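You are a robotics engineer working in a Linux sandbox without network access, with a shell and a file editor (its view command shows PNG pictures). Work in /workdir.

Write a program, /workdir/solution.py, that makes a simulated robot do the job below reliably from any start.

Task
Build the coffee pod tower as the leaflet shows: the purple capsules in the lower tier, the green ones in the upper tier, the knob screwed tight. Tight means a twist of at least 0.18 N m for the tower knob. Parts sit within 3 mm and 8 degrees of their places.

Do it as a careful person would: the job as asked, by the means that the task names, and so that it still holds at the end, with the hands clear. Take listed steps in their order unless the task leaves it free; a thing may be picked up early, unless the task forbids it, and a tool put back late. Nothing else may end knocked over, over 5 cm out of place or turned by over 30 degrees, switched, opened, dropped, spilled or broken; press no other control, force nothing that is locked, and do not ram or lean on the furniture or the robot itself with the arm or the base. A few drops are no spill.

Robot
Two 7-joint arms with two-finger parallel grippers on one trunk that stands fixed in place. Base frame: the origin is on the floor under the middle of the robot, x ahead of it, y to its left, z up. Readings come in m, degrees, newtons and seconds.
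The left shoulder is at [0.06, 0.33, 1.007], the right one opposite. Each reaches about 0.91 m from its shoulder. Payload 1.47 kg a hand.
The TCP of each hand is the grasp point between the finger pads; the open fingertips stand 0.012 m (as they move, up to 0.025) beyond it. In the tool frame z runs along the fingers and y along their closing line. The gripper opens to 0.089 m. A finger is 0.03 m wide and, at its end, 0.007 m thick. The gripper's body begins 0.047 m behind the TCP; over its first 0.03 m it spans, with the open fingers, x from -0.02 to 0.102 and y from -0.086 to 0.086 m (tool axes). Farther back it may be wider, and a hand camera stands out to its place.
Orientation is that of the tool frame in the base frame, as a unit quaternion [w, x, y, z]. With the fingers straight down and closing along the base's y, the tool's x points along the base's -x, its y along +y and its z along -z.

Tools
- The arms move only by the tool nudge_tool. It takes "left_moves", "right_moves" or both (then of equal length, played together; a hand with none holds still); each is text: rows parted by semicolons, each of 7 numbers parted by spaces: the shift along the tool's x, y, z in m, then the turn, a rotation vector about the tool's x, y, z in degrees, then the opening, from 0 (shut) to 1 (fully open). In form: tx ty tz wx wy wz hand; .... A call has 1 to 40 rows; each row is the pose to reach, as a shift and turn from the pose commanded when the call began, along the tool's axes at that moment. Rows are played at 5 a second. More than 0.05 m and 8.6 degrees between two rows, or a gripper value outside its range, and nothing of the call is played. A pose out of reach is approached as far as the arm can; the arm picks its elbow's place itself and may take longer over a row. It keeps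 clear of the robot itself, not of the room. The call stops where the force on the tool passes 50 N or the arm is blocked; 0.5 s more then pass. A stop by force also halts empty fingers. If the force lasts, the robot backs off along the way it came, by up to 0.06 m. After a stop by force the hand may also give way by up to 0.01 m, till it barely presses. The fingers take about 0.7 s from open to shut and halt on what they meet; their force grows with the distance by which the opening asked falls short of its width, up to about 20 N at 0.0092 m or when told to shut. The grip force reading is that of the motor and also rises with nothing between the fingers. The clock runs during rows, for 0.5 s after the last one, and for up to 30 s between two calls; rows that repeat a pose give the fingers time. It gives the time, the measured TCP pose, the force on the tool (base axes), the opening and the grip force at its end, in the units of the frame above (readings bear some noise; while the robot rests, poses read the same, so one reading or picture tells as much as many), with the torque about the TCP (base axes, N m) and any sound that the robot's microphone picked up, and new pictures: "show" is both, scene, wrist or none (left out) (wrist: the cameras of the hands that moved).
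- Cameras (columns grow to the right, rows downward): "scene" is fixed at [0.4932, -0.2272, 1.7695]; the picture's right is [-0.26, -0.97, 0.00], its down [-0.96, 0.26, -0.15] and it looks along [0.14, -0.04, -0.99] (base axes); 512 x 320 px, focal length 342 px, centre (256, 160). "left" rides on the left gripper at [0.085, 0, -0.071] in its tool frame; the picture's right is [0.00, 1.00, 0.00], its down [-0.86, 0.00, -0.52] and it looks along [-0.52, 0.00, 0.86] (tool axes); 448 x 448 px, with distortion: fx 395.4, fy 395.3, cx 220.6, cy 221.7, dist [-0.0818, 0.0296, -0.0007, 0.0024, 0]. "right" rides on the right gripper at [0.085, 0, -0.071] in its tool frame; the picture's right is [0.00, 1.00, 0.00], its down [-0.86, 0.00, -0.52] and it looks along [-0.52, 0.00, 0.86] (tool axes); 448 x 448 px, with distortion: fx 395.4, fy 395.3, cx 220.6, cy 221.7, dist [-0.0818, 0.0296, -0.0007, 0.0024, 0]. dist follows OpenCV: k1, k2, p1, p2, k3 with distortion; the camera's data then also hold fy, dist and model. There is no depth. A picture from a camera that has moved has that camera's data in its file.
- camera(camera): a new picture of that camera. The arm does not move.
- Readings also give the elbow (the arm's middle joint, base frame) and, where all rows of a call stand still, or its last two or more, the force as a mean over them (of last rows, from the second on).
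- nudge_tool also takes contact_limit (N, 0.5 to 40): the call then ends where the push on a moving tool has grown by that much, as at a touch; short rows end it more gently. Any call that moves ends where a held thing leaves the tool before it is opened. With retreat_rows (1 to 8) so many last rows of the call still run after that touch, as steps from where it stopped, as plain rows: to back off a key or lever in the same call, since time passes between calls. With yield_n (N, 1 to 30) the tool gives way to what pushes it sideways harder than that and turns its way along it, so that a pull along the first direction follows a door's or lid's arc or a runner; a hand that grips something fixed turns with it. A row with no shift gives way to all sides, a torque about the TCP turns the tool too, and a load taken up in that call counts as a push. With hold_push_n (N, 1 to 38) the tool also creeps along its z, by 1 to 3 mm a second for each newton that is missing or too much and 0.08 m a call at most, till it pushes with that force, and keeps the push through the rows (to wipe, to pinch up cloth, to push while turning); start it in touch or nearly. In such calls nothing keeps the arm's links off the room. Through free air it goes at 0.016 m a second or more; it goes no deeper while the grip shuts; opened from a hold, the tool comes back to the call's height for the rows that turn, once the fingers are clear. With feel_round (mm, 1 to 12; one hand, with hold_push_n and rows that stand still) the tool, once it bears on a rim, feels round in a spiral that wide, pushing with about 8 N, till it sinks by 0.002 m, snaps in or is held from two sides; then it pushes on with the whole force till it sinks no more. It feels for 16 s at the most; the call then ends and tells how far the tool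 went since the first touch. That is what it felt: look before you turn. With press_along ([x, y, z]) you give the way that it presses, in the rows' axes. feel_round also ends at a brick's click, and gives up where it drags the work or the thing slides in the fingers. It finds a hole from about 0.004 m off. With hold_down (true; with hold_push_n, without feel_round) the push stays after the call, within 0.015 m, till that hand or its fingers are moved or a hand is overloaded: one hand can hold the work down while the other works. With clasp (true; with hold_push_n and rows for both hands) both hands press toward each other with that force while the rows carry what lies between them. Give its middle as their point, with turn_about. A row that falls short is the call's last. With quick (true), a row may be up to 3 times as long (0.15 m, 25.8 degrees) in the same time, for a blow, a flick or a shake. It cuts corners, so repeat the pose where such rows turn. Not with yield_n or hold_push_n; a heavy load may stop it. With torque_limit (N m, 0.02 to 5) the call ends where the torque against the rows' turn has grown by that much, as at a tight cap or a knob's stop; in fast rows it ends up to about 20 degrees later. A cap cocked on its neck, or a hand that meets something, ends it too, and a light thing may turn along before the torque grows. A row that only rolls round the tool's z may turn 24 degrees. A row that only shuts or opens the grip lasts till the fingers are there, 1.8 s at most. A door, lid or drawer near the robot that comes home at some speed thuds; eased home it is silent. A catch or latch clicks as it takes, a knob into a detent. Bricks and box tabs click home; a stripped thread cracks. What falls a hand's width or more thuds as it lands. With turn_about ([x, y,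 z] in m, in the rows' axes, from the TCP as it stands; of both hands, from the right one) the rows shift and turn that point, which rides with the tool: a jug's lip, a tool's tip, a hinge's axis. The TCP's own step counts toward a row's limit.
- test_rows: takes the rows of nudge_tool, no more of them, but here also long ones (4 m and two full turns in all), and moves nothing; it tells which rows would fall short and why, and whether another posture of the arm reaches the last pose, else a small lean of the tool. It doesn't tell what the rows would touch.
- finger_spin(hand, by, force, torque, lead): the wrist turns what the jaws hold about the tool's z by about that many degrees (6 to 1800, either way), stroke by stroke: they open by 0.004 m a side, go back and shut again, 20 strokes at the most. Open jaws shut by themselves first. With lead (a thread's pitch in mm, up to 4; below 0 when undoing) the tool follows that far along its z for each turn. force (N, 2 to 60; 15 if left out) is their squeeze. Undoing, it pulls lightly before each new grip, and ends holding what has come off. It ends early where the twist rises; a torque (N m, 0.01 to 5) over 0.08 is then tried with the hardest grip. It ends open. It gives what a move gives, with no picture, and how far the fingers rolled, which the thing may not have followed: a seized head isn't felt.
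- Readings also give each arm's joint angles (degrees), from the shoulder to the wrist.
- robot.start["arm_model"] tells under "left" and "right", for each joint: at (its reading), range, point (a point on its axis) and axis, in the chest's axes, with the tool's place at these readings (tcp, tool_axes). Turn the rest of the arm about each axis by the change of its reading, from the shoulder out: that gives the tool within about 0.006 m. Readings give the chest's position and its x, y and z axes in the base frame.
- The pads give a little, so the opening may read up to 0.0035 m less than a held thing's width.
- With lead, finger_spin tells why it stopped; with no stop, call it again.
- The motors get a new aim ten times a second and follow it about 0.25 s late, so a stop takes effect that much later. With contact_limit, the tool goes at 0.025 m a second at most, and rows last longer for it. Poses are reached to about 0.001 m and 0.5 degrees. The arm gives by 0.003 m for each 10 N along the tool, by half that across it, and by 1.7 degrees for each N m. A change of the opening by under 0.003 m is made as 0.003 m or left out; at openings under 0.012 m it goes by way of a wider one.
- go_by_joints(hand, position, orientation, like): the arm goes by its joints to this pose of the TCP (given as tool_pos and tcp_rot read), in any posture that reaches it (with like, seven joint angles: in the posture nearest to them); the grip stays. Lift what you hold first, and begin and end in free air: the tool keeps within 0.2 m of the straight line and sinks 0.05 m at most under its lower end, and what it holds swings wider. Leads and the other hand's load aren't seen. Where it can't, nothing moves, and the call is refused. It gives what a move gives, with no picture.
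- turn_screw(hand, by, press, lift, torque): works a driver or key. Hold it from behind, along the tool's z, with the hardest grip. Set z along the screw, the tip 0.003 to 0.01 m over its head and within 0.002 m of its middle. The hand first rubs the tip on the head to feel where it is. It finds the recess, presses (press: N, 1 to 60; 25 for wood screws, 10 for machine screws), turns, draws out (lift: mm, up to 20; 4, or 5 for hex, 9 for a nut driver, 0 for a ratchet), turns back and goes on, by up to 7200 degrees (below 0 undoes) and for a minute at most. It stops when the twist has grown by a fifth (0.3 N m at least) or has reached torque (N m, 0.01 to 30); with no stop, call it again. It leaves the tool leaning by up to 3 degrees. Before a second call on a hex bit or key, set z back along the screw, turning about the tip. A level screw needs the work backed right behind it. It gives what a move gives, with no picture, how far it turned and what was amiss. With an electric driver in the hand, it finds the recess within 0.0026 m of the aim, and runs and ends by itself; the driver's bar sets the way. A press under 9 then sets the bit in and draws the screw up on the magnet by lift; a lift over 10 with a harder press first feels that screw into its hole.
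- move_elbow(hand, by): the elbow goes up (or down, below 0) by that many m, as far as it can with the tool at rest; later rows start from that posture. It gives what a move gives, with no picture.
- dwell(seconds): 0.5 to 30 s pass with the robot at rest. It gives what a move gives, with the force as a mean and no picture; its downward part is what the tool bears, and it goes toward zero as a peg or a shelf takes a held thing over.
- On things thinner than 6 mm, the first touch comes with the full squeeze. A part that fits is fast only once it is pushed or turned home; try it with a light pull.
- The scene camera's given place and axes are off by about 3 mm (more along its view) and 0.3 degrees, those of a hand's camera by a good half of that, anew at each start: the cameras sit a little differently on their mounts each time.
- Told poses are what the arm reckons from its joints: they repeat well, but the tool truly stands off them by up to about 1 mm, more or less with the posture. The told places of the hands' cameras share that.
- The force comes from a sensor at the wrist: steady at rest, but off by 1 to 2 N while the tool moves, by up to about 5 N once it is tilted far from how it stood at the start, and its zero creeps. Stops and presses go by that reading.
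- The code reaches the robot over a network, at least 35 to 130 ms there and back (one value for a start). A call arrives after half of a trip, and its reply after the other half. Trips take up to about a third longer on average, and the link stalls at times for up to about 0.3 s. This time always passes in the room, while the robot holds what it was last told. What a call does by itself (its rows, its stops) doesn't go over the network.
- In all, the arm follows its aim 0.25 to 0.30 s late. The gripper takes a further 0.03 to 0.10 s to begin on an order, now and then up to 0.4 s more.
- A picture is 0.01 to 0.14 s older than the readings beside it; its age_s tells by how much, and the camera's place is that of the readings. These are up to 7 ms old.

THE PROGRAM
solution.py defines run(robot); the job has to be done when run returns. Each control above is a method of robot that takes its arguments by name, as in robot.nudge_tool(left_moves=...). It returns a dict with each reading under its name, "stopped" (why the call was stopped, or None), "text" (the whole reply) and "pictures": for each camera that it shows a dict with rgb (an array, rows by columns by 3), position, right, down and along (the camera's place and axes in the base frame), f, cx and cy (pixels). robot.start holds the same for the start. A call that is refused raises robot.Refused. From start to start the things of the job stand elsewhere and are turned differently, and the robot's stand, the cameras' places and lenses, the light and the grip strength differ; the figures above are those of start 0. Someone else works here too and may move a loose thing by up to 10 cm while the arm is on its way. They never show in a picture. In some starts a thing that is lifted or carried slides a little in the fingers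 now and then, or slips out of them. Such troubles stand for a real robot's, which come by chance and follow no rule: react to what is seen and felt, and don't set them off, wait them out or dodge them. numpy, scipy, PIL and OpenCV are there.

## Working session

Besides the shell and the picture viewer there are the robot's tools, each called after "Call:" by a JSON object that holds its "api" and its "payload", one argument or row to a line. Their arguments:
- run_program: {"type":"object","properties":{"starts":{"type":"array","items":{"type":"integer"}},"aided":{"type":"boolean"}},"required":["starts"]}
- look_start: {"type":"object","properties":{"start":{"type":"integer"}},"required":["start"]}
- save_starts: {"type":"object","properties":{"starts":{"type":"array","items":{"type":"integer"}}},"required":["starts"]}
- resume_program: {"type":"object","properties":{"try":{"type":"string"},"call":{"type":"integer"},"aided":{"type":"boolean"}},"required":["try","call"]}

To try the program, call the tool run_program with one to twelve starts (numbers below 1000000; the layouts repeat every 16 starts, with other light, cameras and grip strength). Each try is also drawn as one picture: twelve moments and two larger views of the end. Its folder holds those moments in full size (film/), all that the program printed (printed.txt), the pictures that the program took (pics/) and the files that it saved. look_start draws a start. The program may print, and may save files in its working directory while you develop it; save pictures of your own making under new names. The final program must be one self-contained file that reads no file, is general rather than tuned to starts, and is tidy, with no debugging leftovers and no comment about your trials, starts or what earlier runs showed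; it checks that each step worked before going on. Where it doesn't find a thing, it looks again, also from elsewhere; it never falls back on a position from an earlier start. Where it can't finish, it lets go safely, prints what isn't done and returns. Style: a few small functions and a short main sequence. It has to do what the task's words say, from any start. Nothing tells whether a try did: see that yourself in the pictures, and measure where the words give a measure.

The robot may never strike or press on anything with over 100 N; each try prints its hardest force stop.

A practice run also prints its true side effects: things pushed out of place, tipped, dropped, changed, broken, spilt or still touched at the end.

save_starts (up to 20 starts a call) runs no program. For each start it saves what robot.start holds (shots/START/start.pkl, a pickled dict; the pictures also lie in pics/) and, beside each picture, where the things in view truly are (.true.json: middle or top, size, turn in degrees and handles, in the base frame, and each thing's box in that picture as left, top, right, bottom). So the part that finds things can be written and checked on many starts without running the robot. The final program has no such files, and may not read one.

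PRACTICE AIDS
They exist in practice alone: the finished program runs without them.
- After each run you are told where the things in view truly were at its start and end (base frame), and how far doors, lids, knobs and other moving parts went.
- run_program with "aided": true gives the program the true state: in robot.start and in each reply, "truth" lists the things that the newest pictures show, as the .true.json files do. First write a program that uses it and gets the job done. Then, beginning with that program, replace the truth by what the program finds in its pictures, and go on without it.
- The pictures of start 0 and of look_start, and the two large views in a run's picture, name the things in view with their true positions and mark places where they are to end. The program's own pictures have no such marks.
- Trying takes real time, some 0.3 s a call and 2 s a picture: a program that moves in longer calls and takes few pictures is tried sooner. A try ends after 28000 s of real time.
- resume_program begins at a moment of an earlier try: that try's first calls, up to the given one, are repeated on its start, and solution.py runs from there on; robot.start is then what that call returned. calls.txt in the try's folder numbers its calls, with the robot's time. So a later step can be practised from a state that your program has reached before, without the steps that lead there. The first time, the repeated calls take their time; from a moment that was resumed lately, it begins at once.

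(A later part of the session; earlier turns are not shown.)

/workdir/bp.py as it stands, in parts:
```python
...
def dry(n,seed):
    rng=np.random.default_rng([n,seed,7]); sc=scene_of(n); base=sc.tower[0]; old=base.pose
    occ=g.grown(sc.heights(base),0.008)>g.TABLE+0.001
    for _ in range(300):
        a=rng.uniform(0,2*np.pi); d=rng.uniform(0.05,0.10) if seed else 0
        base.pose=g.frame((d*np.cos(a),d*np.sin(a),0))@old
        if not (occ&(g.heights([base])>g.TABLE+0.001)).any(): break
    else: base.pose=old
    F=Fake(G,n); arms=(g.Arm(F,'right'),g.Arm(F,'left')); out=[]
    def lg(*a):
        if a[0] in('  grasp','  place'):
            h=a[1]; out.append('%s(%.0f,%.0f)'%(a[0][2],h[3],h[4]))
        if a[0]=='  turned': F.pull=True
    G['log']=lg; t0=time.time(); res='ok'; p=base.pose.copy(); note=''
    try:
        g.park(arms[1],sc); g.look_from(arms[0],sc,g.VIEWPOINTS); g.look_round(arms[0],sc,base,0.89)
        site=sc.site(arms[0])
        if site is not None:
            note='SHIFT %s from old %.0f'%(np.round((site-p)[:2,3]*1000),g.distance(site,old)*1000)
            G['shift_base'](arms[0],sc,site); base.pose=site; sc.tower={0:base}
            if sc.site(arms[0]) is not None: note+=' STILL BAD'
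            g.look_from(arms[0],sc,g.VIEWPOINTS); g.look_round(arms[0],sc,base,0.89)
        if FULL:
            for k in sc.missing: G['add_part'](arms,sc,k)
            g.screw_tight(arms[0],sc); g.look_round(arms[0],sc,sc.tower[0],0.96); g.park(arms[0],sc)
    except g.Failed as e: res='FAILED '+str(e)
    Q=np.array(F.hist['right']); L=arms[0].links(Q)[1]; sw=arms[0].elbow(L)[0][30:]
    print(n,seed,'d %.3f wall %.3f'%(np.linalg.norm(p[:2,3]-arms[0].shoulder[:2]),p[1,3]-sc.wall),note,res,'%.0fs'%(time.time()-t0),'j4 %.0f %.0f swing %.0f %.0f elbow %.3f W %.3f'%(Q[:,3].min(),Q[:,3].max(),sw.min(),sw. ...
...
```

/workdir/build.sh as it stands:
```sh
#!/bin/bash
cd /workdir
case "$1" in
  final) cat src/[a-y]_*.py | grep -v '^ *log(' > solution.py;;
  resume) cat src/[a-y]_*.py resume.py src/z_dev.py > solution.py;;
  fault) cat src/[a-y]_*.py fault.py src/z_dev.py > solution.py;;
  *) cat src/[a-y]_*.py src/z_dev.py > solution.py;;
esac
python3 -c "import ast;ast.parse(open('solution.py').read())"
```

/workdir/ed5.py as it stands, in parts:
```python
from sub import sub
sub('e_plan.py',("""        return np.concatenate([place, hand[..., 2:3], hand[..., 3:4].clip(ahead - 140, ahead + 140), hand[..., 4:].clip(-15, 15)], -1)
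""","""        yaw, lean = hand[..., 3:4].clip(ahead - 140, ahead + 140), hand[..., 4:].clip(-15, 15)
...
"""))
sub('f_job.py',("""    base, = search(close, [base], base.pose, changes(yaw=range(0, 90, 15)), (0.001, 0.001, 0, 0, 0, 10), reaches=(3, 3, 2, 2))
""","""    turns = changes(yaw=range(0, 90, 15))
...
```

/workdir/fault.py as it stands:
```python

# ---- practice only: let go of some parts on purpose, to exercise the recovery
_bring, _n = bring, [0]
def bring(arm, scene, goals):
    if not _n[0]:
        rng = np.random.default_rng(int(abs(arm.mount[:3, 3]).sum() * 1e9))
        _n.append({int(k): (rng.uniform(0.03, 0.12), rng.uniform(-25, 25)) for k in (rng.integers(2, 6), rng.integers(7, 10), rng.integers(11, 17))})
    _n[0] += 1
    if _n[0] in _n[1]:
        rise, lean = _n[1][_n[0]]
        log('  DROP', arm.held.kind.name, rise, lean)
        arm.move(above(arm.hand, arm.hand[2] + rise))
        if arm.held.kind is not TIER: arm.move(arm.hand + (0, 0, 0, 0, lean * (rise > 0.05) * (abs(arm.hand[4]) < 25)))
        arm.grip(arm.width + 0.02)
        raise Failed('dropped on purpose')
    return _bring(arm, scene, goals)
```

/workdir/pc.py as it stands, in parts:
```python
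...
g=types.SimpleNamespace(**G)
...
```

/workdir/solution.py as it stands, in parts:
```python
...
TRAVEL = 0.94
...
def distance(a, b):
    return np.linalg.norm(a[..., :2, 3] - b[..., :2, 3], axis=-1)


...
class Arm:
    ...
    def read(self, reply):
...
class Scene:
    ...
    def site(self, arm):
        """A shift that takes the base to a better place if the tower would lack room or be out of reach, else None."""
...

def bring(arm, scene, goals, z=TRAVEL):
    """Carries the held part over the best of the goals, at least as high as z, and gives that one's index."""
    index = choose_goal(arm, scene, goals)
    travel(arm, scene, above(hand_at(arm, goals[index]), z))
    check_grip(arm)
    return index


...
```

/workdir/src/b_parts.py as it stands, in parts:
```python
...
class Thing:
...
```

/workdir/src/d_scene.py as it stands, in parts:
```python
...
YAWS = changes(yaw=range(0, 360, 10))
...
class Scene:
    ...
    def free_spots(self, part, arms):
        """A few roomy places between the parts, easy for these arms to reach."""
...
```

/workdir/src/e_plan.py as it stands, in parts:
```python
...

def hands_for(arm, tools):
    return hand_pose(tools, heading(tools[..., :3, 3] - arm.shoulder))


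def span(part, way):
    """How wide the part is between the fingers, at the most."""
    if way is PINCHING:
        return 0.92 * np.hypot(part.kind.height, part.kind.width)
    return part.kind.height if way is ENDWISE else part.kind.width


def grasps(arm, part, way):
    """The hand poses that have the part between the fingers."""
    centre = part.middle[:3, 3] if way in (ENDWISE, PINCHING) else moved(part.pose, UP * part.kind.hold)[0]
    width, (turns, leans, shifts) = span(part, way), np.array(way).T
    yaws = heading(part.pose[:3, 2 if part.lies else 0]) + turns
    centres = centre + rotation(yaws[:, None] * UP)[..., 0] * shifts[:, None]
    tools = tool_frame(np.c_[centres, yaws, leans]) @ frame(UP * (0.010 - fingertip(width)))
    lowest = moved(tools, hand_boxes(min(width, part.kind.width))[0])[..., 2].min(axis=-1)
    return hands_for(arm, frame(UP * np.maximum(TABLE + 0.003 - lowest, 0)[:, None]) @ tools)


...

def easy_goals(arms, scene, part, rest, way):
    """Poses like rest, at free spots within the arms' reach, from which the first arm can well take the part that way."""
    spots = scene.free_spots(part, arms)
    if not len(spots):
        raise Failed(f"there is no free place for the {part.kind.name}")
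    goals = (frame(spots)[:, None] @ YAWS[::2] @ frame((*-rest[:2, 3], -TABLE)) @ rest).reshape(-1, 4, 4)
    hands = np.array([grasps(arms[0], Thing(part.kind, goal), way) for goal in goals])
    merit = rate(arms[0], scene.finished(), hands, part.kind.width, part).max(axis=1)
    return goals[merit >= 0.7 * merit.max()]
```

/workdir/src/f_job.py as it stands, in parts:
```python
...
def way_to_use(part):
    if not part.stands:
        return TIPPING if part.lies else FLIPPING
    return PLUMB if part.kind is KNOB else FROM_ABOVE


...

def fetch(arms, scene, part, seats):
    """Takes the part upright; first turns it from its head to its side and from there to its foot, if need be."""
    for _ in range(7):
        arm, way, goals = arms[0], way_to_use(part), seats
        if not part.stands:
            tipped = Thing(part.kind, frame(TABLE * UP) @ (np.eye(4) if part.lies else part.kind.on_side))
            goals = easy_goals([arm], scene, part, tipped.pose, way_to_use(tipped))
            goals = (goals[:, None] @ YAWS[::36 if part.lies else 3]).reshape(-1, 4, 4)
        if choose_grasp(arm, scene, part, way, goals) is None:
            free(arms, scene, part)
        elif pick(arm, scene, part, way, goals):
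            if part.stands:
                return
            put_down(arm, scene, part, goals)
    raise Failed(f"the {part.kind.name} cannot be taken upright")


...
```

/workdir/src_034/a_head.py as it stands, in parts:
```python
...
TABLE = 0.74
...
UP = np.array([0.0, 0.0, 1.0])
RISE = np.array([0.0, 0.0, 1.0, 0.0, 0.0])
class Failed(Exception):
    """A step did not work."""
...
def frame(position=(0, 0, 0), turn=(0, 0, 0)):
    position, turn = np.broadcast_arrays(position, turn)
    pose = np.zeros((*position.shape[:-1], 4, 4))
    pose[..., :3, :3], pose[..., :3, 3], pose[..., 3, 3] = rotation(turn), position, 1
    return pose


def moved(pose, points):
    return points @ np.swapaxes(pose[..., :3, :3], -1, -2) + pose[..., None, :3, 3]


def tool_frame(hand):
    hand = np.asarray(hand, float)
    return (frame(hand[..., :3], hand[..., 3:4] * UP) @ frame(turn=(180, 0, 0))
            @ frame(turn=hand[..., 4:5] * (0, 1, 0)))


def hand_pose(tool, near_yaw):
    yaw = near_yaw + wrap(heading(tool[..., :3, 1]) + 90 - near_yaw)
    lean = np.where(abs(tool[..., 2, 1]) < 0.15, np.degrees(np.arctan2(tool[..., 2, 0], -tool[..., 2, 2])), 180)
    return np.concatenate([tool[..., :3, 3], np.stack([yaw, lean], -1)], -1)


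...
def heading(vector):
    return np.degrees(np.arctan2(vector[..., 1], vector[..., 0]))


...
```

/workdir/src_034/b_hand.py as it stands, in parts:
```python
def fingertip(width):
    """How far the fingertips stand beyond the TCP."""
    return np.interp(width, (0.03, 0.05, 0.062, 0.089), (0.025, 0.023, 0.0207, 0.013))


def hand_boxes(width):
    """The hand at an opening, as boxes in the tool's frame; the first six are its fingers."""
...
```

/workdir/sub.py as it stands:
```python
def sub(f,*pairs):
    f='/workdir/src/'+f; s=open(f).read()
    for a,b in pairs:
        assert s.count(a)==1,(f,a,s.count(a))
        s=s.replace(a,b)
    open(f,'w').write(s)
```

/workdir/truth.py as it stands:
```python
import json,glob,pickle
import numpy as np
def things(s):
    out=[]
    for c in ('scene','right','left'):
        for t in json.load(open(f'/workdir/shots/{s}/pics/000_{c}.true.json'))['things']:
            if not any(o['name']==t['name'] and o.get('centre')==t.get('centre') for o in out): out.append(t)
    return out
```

```bash
cd /workdir && python3 - <<'E'
from sub import sub
sub('e_plan.py',
('''def hands_for(arm, tools):
    return hand_pose(tools, heading(tools[..., :3, 3] - arm.shoulder))
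''','''def hands_for(arm, tools):
    """The hand poses of tool frames, raised where the fingers would touch the table."""
    lowest = moved(tools, hand_boxes(0)[0])[..., 2:].min(axis=-2)
    return hand_pose(tools, heading(tools[..., :3, 3] - arm.shoulder)) + RISE * np.maximum(TABLE + 0.003 - lowest, 0)
'''),
('''    width, (turns, leans, shifts) = span(part, way), np.array(way).T
    yaws = heading''','''    turns, leans, shifts = np.array(way).T
    yaws = heading'''),
('''    tools = tool_frame(np.c_[centres, yaws, leans]) @ frame(UP * (0.010 - fingertip(width)))
    lowest = moved(tools, hand_boxes(min(width, part.kind.width))[0])[..., 2].min(axis=-1)
    return hands_for(arm, frame(UP * np.maximum(TABLE + 0.003 - lowest, 0)[:, None]) @ tools)
''','''    return hands_for(arm, tool_frame(np.c_[centres, yaws, leans]) @ frame(UP * (0.010 - fingertip(span(part, way)))))
'''),
('''def easy_goals(arms, scene, part, rest, way):
    """Poses like rest, at free spots within the arms' reach, from which the first arm can well take the part that way."""
    spots = scene.free_spots(part, arms)
    if not len(spots):
        raise Failed(f"there is no free place for the {part.kind.name}")
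    goals = (frame(spots)[:, None] @ YAWS[::2] @ frame((*-rest[:2, 3], -TABLE)) @ rest).reshape(-1, 4, 4)
    hands''','''def free_goals(arms, scene, part, rest):
    """Poses like rest, turned all ways, at free spots within the arms' reach."""
    spots = scene.free_spots(part, arms)
    if not len(spots):
        raise Failed(f"there is no free place for the {part.kind.name}")
    return (frame(spots)[:, None] @ YAWS[::2] @ frame((*-rest[:2, 3], -TABLE)) @ rest).reshape(-1, 4, 4)


def easy_goals(arms, scene, part, rest, way):
    """The free goals from which the first arm can well take the part that way."""
    goals = free_goals(arms, scene, part, rest)
    hands'''))
sub('f_job.py',
('''        arm, way, goals = arms[0], way_to_use(part), seats
        if not part.stands:
            tipped = Thing(part.kind, frame(TABLE * UP) @ (np.eye(4) if part.lies else part.kind.on_side))
            goals = easy_goals([arm], scene, part, tipped.pose, way_to_use(tipped))
            goals = (goals[:, None] @ YAWS[::36 if part.lies else 3]).reshape(-1, 4, 4)
''','''        arm, way = arms[0], way_to_use(part)
        goals = seats if part.stands else tipped_goals(arm, scene, part)
'''),
('''def fetch(''','''def tipped_goals(arm, scene, part):
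    """Where a fallen part may be put next: from its side on its foot, from its head on its side."""
    if part.lies:
        upright = Thing(part.kind, frame(TABLE * UP))
        return easy_goals([arm], scene, part, upright.pose, way_to_use(upright))
    goals = free_goals([arm], scene, part, frame(TABLE * UP) @ part.kind.on_side)
    return (goals[:, None] @ YAWS[::3]).reshape(-1, 4, 4)


def fetch('''),
('''    """Takes the part upright; first turns it from its head to its side and from there to its foot, if need be."""''','''    """Takes the part so that it can go to a seat; first stands it up, if need be."""'''))
E
export OMP_NUM_THREADS=1; (python3 pc.py head "range(0,2)" > /tmp/h1.txt 2>&1 &); timeout 550 python3 pc.py head "range(2,4)" > /tmp/h2.txt 2>&1; sleep 15; cat /tmp/h1.txt /tmp/h2.txt | grep -c " ok "; cat /tmp/h1.txt /tmp/h2.txt | grep -v " ok " | cut -c1-250; head -12 /tmp/h1.txt | cut -c1-220
```

```text
64
head 0 0 11 green capsule [ 477. -392.] wall 177  ok 8s g(66,-35) p(-60,65) g(120,-20) p(40,-20) g(40,45) p(120,-36) g(120,-10) p(126,-10)
head 1 0 10 green capsule [ 344. -382.] wall 139  ok 10s g(20,0) p(58,0) g(61,-35) p(-40,65) g(140,-10) p(40,-10) g(40,45) p(50,-36) g(50,0) p(48,0)
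head 2 0 11 green capsule [ 324. -177.] wall 342  ok 8s g(-27,-35) p(-40,64) g(140,-10) p(20,-10) g(-160,-30) p(20,51) g(20,0) p(42,-0)
head 3 0 10 green capsule [ 433. -405.] wall 64  ok 10s g(15,0) p(63,0) g(60,-35) p(80,65) g(80,0) p(120,-0) g(120,-30) p(70,51) g(60,10) p(53,10)
head 4 0 9 green capsule [ 345. -240.] wall 231  ok 12s g(-144,20) p(-19,20) g(-93,0) p(-99,0) g(-41,-35) p(-40,64) g(140,-10) p(60,-10) g(60,45) p(90,-36) g(100,-10) p(141,-10)
head 5 0 9 green capsule [ 380. -270.] wall 199  ok 9s g(28,0) p(46,-0) g(-16,0) p(-34,-0) g(-77,60) p(-40,-40) g(-40,60) p(-40,-21) g(-50,0) p(-54,-0)
head 6 0 5 purple capsule [563.  79.] wall 548  ok 8s g(-27,60) p(-100,-40) g(-100,0) p(-80,0) g(100,-30) p(70,51) g(90,-10) p(139,-10)
head 7 0 12 knob [ 634. -486.] wall 83  ok 5s g(-178,-35) p(-100,55) g(-100,-30) p(-60,60) g(-70,0) p(64,0)
head 8 0 9 green capsule [ 480. -371.] wall 100  ok 11s g(-3,-10) p(1,-10) g(-154,30) p(-89,30) g(14,-35) p(-40,64) g(140,-10) p(80,-10) g(-100,-30) p(-90,51) g(-100,0) p(-109,0)
head 9 0 11 green capsule [502. 166.] wall 635  ok 8s g(-20,60) p(120,-40) g(120,-20) p(-40,-20) g(-40,45) p(120,-36) g(130,0) p(131,-0)
head 10 0 10 green capsule [ 489. -395.] wall 126  ok 10s g(14,0) p(70,0) g(24,-35) p(20,64) g(-160,-10) p(20,-10) g(-160,-30) p(10,51) g(10,0) p(50,0)
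head 11 0 2 purple capsule [ 710. -266.] wall 205  ok 15s g(-38,0) p(-61,-0) g(-39,-20) p(-141,-20) g(-85,0) p(-61,0) g(-40,10) p(-40,10) g(-50,60) p(-20,-40) g(-20,0) p(-40,-0) g(-40,45) p(80,-36) g(20,0) p(19,0)
```

```bash
cd /workdir && export OMP_NUM_THREADS=1; (python3 offline.py normal 0 1 2 3 4 5 6 7 > /tmp/n1.txt 2>&1 &); timeout 550 python3 offline.py normal 8 9 10 11 12 13 14 15 > /tmp/n2.txt 2>&1; sleep 20; cat /tmp/n1.txt /tmp/n2.txt | grep -c FAILED; cat /tmp/n1.txt /tmp/n2.txt | grep calls | cut -c1-200
```

```text
0
0 28s 295 calls 1626 rows; qmin [-160.  -68.   30.   56.  -27.   19. -140.] qmax [ -4. -17. 151. 141. 101.  96. 147.] elbow 0.279 W 0.152 left 54 
1 26s 282 calls 1549 rows; qmin [-144.  -72.   26.   65.  -38.   32. -148.] qmax [ -7. -16. 144. 149. 116. 105. 151.] elbow 0.240 W 0.132 left 56 
2 27s 294 calls 1600 rows; qmin [-139.  -84.   29.   72.  -30.   35. -151.] qmax [ -4. -18. 131. 149. 117. 104. 140.] elbow 0.222 W 0.138 left 54 
3 24s 278 calls 1564 rows; qmin [-152.  -68.   32.   56.  -21.   32. -132.] qmax [-14. -17. 152. 151. 103.  96. 142.] elbow 0.198 W 0.114 left 78 
4 27s 284 calls 1617 rows; qmin [-149.  -68.   32.   61.  -29.   30. -146.] qmax [-14. -17. 151. 145.  88.  96. 156.] elbow 0.208 W 0.121 left 66 
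5 30s 314 calls 1685 rows; qmin [-132.  -83.   25.   76.  -36.   33. -151.] qmax [ -9. -17. 132. 151. 100. 103. 145.] elbow 0.193 W 0.140 left 56 
6 32s 314 calls 1746 rows; qmin [-157.  -69.   32.   46.  -37.   30. -136.] qmax [-14. -16. 157. 142. 105.  97. 164.] elbow 0.201 W 0.125 left 262 
7 28s 297 calls 1598 rows; qmin [-153.  -78.   25.   61.  -27.   29. -145.] qmax [ -9. -18. 145. 150. 120. 117. 138.] elbow 0.289 W 0.135 left 54 
8 25s 279 calls 1531 rows; qmin [-153.  -78.   18.   56.  -26.   26. -145.] qmax [ -8. -19. 138. 151. 120. 106. 146.] elbow 0.190 W 0.132 left 54 
9 27s 270 calls 1528 rows; qmin [-144.  -71.   29.   51.  -35.   35. -137.] qmax [ -4. -17. 145. 145.  71.  96. 150.] elbow 0.176 W 0.138 left 54 
10 28s 308 calls 1588 rows; qmin [-144.  -87.   25.   56.  -43.   28. -154.] qmax [ -8. -17. 139. 149. 109. 106. 134.] elbow 0.240 W 0.125 left 78 
11 24s 276 calls 1518 rows; qmin [-159.  -78.   19.   50.  -35.   32. -145.] qmax [ -9. -20. 148. 137.  78. 100. 148.] elbow 0.195 W 0.106 left 56 
12 30s 301 calls 1599 rows; qmin [-144.  -84.   20.   55.  -51.   24. -151.] qmax [ -4. -16. 142. 146. 124. 106. 148.] elbow 0.228 W 0.143 left 78 
13 27s 269 calls 1505 rows; qmin [-147.  -73.   25.   56.  -27.   32. -140.] qmax [ -9. -18. 139. 147. 149. 107. 144.] elbow 0.186 W 0.128 left 56 
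14 29s 291 calls 1633 rows; qmin [-148.  -72.   30.   77.  -36.   35. -149.] qmax [ -4. -16. 144. 151. 126.  99. 134.] elbow 0.278 W 0.114 left 54 
15 25s 264 calls 1506 rows; qmin [-149.  -69.   24.   54.  -23.   29. -136.] qmax [ -9. -17. 152. 145. 135.  96. 152.] elbow 0.186 W 0.125 left 78 
```

```bash
cd /workdir && export OMP_NUM_THREADS=1; (python3 rc.py knob "range(0,3)" > /tmp/h1.txt 2>&1 &); timeout 560 python3 rc.py other "range(0,3)" > /tmp/h2.txt 2>&1; sleep 10; cat /tmp/h1.txt /tmp/h2.txt | grep -c " ok "; cat /tmp/h1.txt /tmp/h2.txt | grep -v " ok " | cut -c1-250
```

```text
86
[tower 300] knob 2 0 12 knob [ 539. -510.] wall 9 h115 FAILED neither hand can take the knob 2s 
[tower 87] knob 5 0 12 knob [ 628. -186.] wall 283 h-94 FAILED neither hand can take the knob 2s 
[tower 267] knob 7 0 12 knob [ 639. -561.] wall 8 h38 FAILED neither hand can take the knob 2s 
[tower 160] knob 5 1 12 knob [ 700. -180.] wall 289 h-86 FAILED neither hand can take the knob 3s 
[tower 108] knob 9 1 12 knob [ 545. -141.] wall 328 h25 FAILED the hand has no room to set the knob down 3s g(-50,50)
[tower 285] knob 12 1 12 knob [ 469. -514.] wall 5 h163 FAILED neither hand can take the knob 2s 
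[tower 314] knob 2 2 12 knob [ 477. -514.] wall 5 h178 FAILED neither hand can take the knob 3s 
[tower 282] knob 7 2 12 knob [ 703. -566.] wall 3 h29 FAILED neither hand can take the knob 3s 
[tower 276] other 6 0 6 spacer [863.  49.] wall 518 h41 FAILED neither hand can take the spacer 3s 
[tower 172] other 6 1 8 green capsule [867. -99.] wall 370 h52 FAILED neither hand can take the green capsule 9s g(-42,20) p(19,20) g(6,0) p(-21,-0) g(64,-20) p(-111,-20)
```

```bash
cd /workdir && python3 - <<'E'
s=open('bp.py').read()
s=s.replace("note='SHIFT %s from old %.0f'%(np.round((site-p)[:2,3]*1000),g.distance(site,old)*1000)","note='SHIFT %s from old %.0f'%(np.round(site[0,:2,3]*1000),g.distance(site[0]@p,old)*1000)")
s=s.replace("base.pose=site; sc.tower={0:base}","sc.loose.remove(base); sc.tower={0:base}")
open('bp.py','w').write(s)
s=open('fault.py').read()
s=s.replace("def bring(arm, scene, goals):","def bring(arm, scene, goals, z=TRAVEL):").replace("return _bring(arm, scene, goals)","return _bring(arm, scene, goals, z)")
open('fault.py','w').write(s)
E
export OMP_NUM_THREADS=1; (python3 bp.py short "range(1,3)" > /tmp/h1.txt 2>&1 &); timeout 560 python3 bp.py short "range(3,5)" > /tmp/h2.txt 2>&1; sleep 5; cat /tmp/h1.txt /tmp/h2.txt | grep -c " ok "; cat /tmp/h1.txt /tmp/h2.txt | grep -E "SHIFT|FAIL|Err" | cut -c1-200; ./build.sh final; awk 'length>130' solution.py | wc -l; wc -l solution.py; python3 -m pyflakes solution.py 2>&1 | head
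```

```text
64
0 1 d 0.704 wall 0.259 SHIFT [-46.   6.] from old 22 ok 2s j4 48 139 swing 20 57 elbow 0.286 W 0.160 61 g(-4,20)
1 1 d 0.566 wall 0.191 SHIFT [14. 32.] from old 59 ok 2s j4 89 139 swing 20 57 elbow 0.258 W 0.198 68 g(88,0)
3 1 d 0.734 wall 0.280 SHIFT [-72. -17.] from old 14 ok 2s j4 48 139 swing 20 57 elbow 0.206 W 0.143 62 g(3,20)
4 1 d 0.693 wall 0.355 SHIFT [-27. -28.] from old 38 ok 2s j4 48 139 swing 20 57 elbow 0.208 W 0.186 65 g(11,10)
6 1 d 0.599 wall 0.318 SHIFT [ 22. -25.] from old 68 ok 2s j4 79 139 swing 18 55 elbow 0.204 W 0.203 65 g(89,0)
7 1 d 0.592 wall 0.322 SHIFT [-22.   1.] from old 49 ok 2s j4 86 139 swing 19 58 elbow 0.306 W 0.149 66 g(86,0)
8 1 d 0.479 wall 0.237 SHIFT [21. 12.] from old 69 ok 2s j4 102 139 swing 18 57 elbow 0.206 W 0.139 69 g(111,0)
9 1 d 0.581 wall 0.360 SHIFT [ 36. -73.] from old 10 ok 2s j4 86 139 swing 18 57 elbow 0.204 W 0.150 61 g(91,0)
15 1 d 0.726 wall 0.280 SHIFT [-72.  15.] from old 13 ok 2s j4 48 139 swing 20 56 elbow 0.206 W 0.162 63 g(-15,20)
0 2 d 0.732 wall 0.273 SHIFT [-73.  -0.] from old 14 ok 2s j4 48 139 swing 20 57 elbow 0.291 W 0.160 61 g(-4,20)
1 2 d 0.666 wall 0.283 SHIFT [-21.  -0.] from old 49 ok 2s j4 57 139 swing 20 56 elbow 0.258 W 0.198 63 g(-2,10)
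2 2 d 0.462 wall 0.235 SHIFT [36. 24.] from old 50 ok 2s j4 102 139 swing 18 58 elbow 0.256 W 0.190 67 g(92,0)
3 2 d 0.606 wall 0.230 SHIFT [ 3. 25.] from old 48 ok 2s j4 79 139 swing 18 55 elbow 0.204 W 0.143 62 g(93,0)
6 2 d 0.620 wall 0.247 SHIFT [13. 20.] from old 39 ok 2s j4 70 139 swing 20 57 elbow 0.206 W 0.203 62 g(89,0)
7 2 d 0.590 wall 0.347 SHIFT [-16. -22.] from old 51 ok 2s j4 86 139 swing 19 58 elbow 0.306 W 0.149 63 g(86,0)
9 2 d 0.581 wall 0.357 SHIFT [ 35. -70.] from old 10 ok 2s j4 86 139 swing 18 57 elbow 0.204 W 0.150 61 g(91,0)
15 2 d 0.645 wall 0.357 SHIFT [  1. -24.] from old 44 ok 2s j4 67 139 swing 20 58 elbow 0.206 W 0.162 62 g(75,0)
0 3 d 0.620 wall 0.313 SHIFT [ 23. -12.] from old 25 ok 2s j4 69 139 swing 20 57 elbow 0.306 W 0.160 62 g(-4,10)
4 3 d 0.685 wall 0.362 SHIFT [-17. -35.] from old 38 ok 2s j4 48 139 swing 20 57 elbow 0.208 W 0.186 65 g(11,10)
6 3 d 0.597 wall 0.265 SHIFT [18. 22.] from old 59 ok 2s j4 77 139 swing 19 57 elbow 0.206 W 0.203 65 g(89,0)
7 3 d 0.553 wall 0.346 SHIFT [ 20. -21.] from old 51 ok 2s j4 93 139 swing 20 58 elbow 0.306 W 0.149 66 g(86,0)
8 3 d 0.538 wall 0.324 SHIFT [ 14. -31.] from old 42 ok 2s j4 100 139 swing 18 58 elbow 0.206 W 0.139 67 g(111,0)
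9 3 d 0.585 wall 0.332 SHIFT [ 22. -45.] from old 10 ok 2s j4 86 139 swing 18 57 elbow 0.204 W 0.150 61 g(91,0)
10 3 d 0.544 wall 0.375 SHIFT [-17. -12.] from old 59 ok 2s j4 100 139 swing 19 56 elbow 0.258 W 0.125 68 g(100,0)
14 3 d 0.568 wall 0.225 SHIFT [13. 22.] from old 56 ok 2s j4 89 139 swing 20 58 elbow 0.308 W 0.114 66 g(54,0)
15 3 d 0.620 wall 0.352 SHIFT [  6. -21.] from old 54 ok 2s j4 77 139 swing 21 57 elbow 0.206 W 0.162 63 g(75,0)
0 4 d 0.662 wall 0.234 SHIFT [-11.  27.] from old 28 ok 2s j4 59 139 swing 20 57 elbow 0.287 W 0.160 62 g(-4,20)
2 4 d 0.523 wall 0.263 SHIFT [-22.  -4.] from old 50 ok 2s j4 102 139 swing 18 57 elbow 0.256 W 0.190 65 g(92,0)
3 4 d 0.710 wall 0.302 SHIFT [-49. -13.] from old 13 ok 2s j4 48 139 swing 20 56 elbow 0.206 W 0.143 62 g(3,10)
4 4 d 0.678 wall 0.356 SHIFT [-11. -29.] from old 38 ok 2s j4 49 139 swing 20 57 elbow 0.208 W 0.186 65 g(11,10)
5 4 d 0.427 wall 0.187 SHIFT [14. 38.] from old 61 ok 2s j4 102 139 swing 19 58 elbow 0.206 W 0.140 68 g(76,0)
12 4 d 0.421 wall 0.275 SHIFT [ 18. -14.] from old 77 ok 2s j4 102 139 swing 18 57 elbow 0.256 W 0.194 76 g(92,0)
15 4 d 0.664 wall 0.366 SHIFT [  2. -29.] from old 43 ok 2s j4 58 139 swing 20 58 elbow 0.206 W 0.162 63 g(75,0)
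0
1247 solution.py
python3.13: No module named pyflakes
```

```bash
cd /workdir && ./build.sh && cp -r src src_037 && cat src/z_dev.py | head -40
```

```text
# ---- dev harness
import pickle as _pk, time as _time, traceback as _tb
np.set_printoptions(precision=4, suppress=True, linewidth=250)
_LOG = []
def log(*a):
    _LOG.append(' '.join(str(x) for x in a))
def _strip(r):
    r = dict(r); r['pictures'] = {k: {a: b for a, b in p.items() if a != 'rgb'} for k, p in (r.get('pictures') or {}).items()}
    return r
class _Proxy:
    def __init__(s, r): s._r = r; s.start = r.start; s.Refused = r.Refused; s.calls = [('start', {}, _strip(r.start))]
    def __getattr__(s, name):
        def f(**k):
            r = getattr(s._r, name)(**k); s.calls.append((name, k, _strip(r)))
            side = k.get('hand') or k.get('camera') or ('left' if 'left_moves' in k else 'right')
            if name == 'camera': log('#%d' % (len(s.calls) - 1), 'camera', side); return r
            opt = {a: (len(b.split(';')) if 'moves' in a else np.round(b, 3).tolist() if not isinstance(b, (str, bool)) else b) for a, b in k.items()}
            note = [l for l in r['text'].split('\n') if not l.startswith(('left_', 'right_', 't:', 'chest', 'right joints', 'left joints'))]
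            log('#%d' % (len(s.calls) - 1), name[:5], *opt.values(), 't', r['t'], r[side + '_tool_pos'], np.round(r[side + '_joint angles']).astype(int).tolist(), 'ey', r[side + '_elbow'][1], 'F', r[side + '_wrist_force'][2], 'w', r[side + '_width'], note or '')
            return r
        return f
_run = run
def run(robot):
    p = _Proxy(robot); t0 = _time.time()
    try: _run(p)
    except Exception:
        log(_tb.format_exc()); raise
    finally:
        log('real time', _time.time() - t0)
        _pk.dump(p.calls, open('calls.pkl', 'wb')); open('log.txt', 'w').write('\n'.join(_LOG) + '\n')
```

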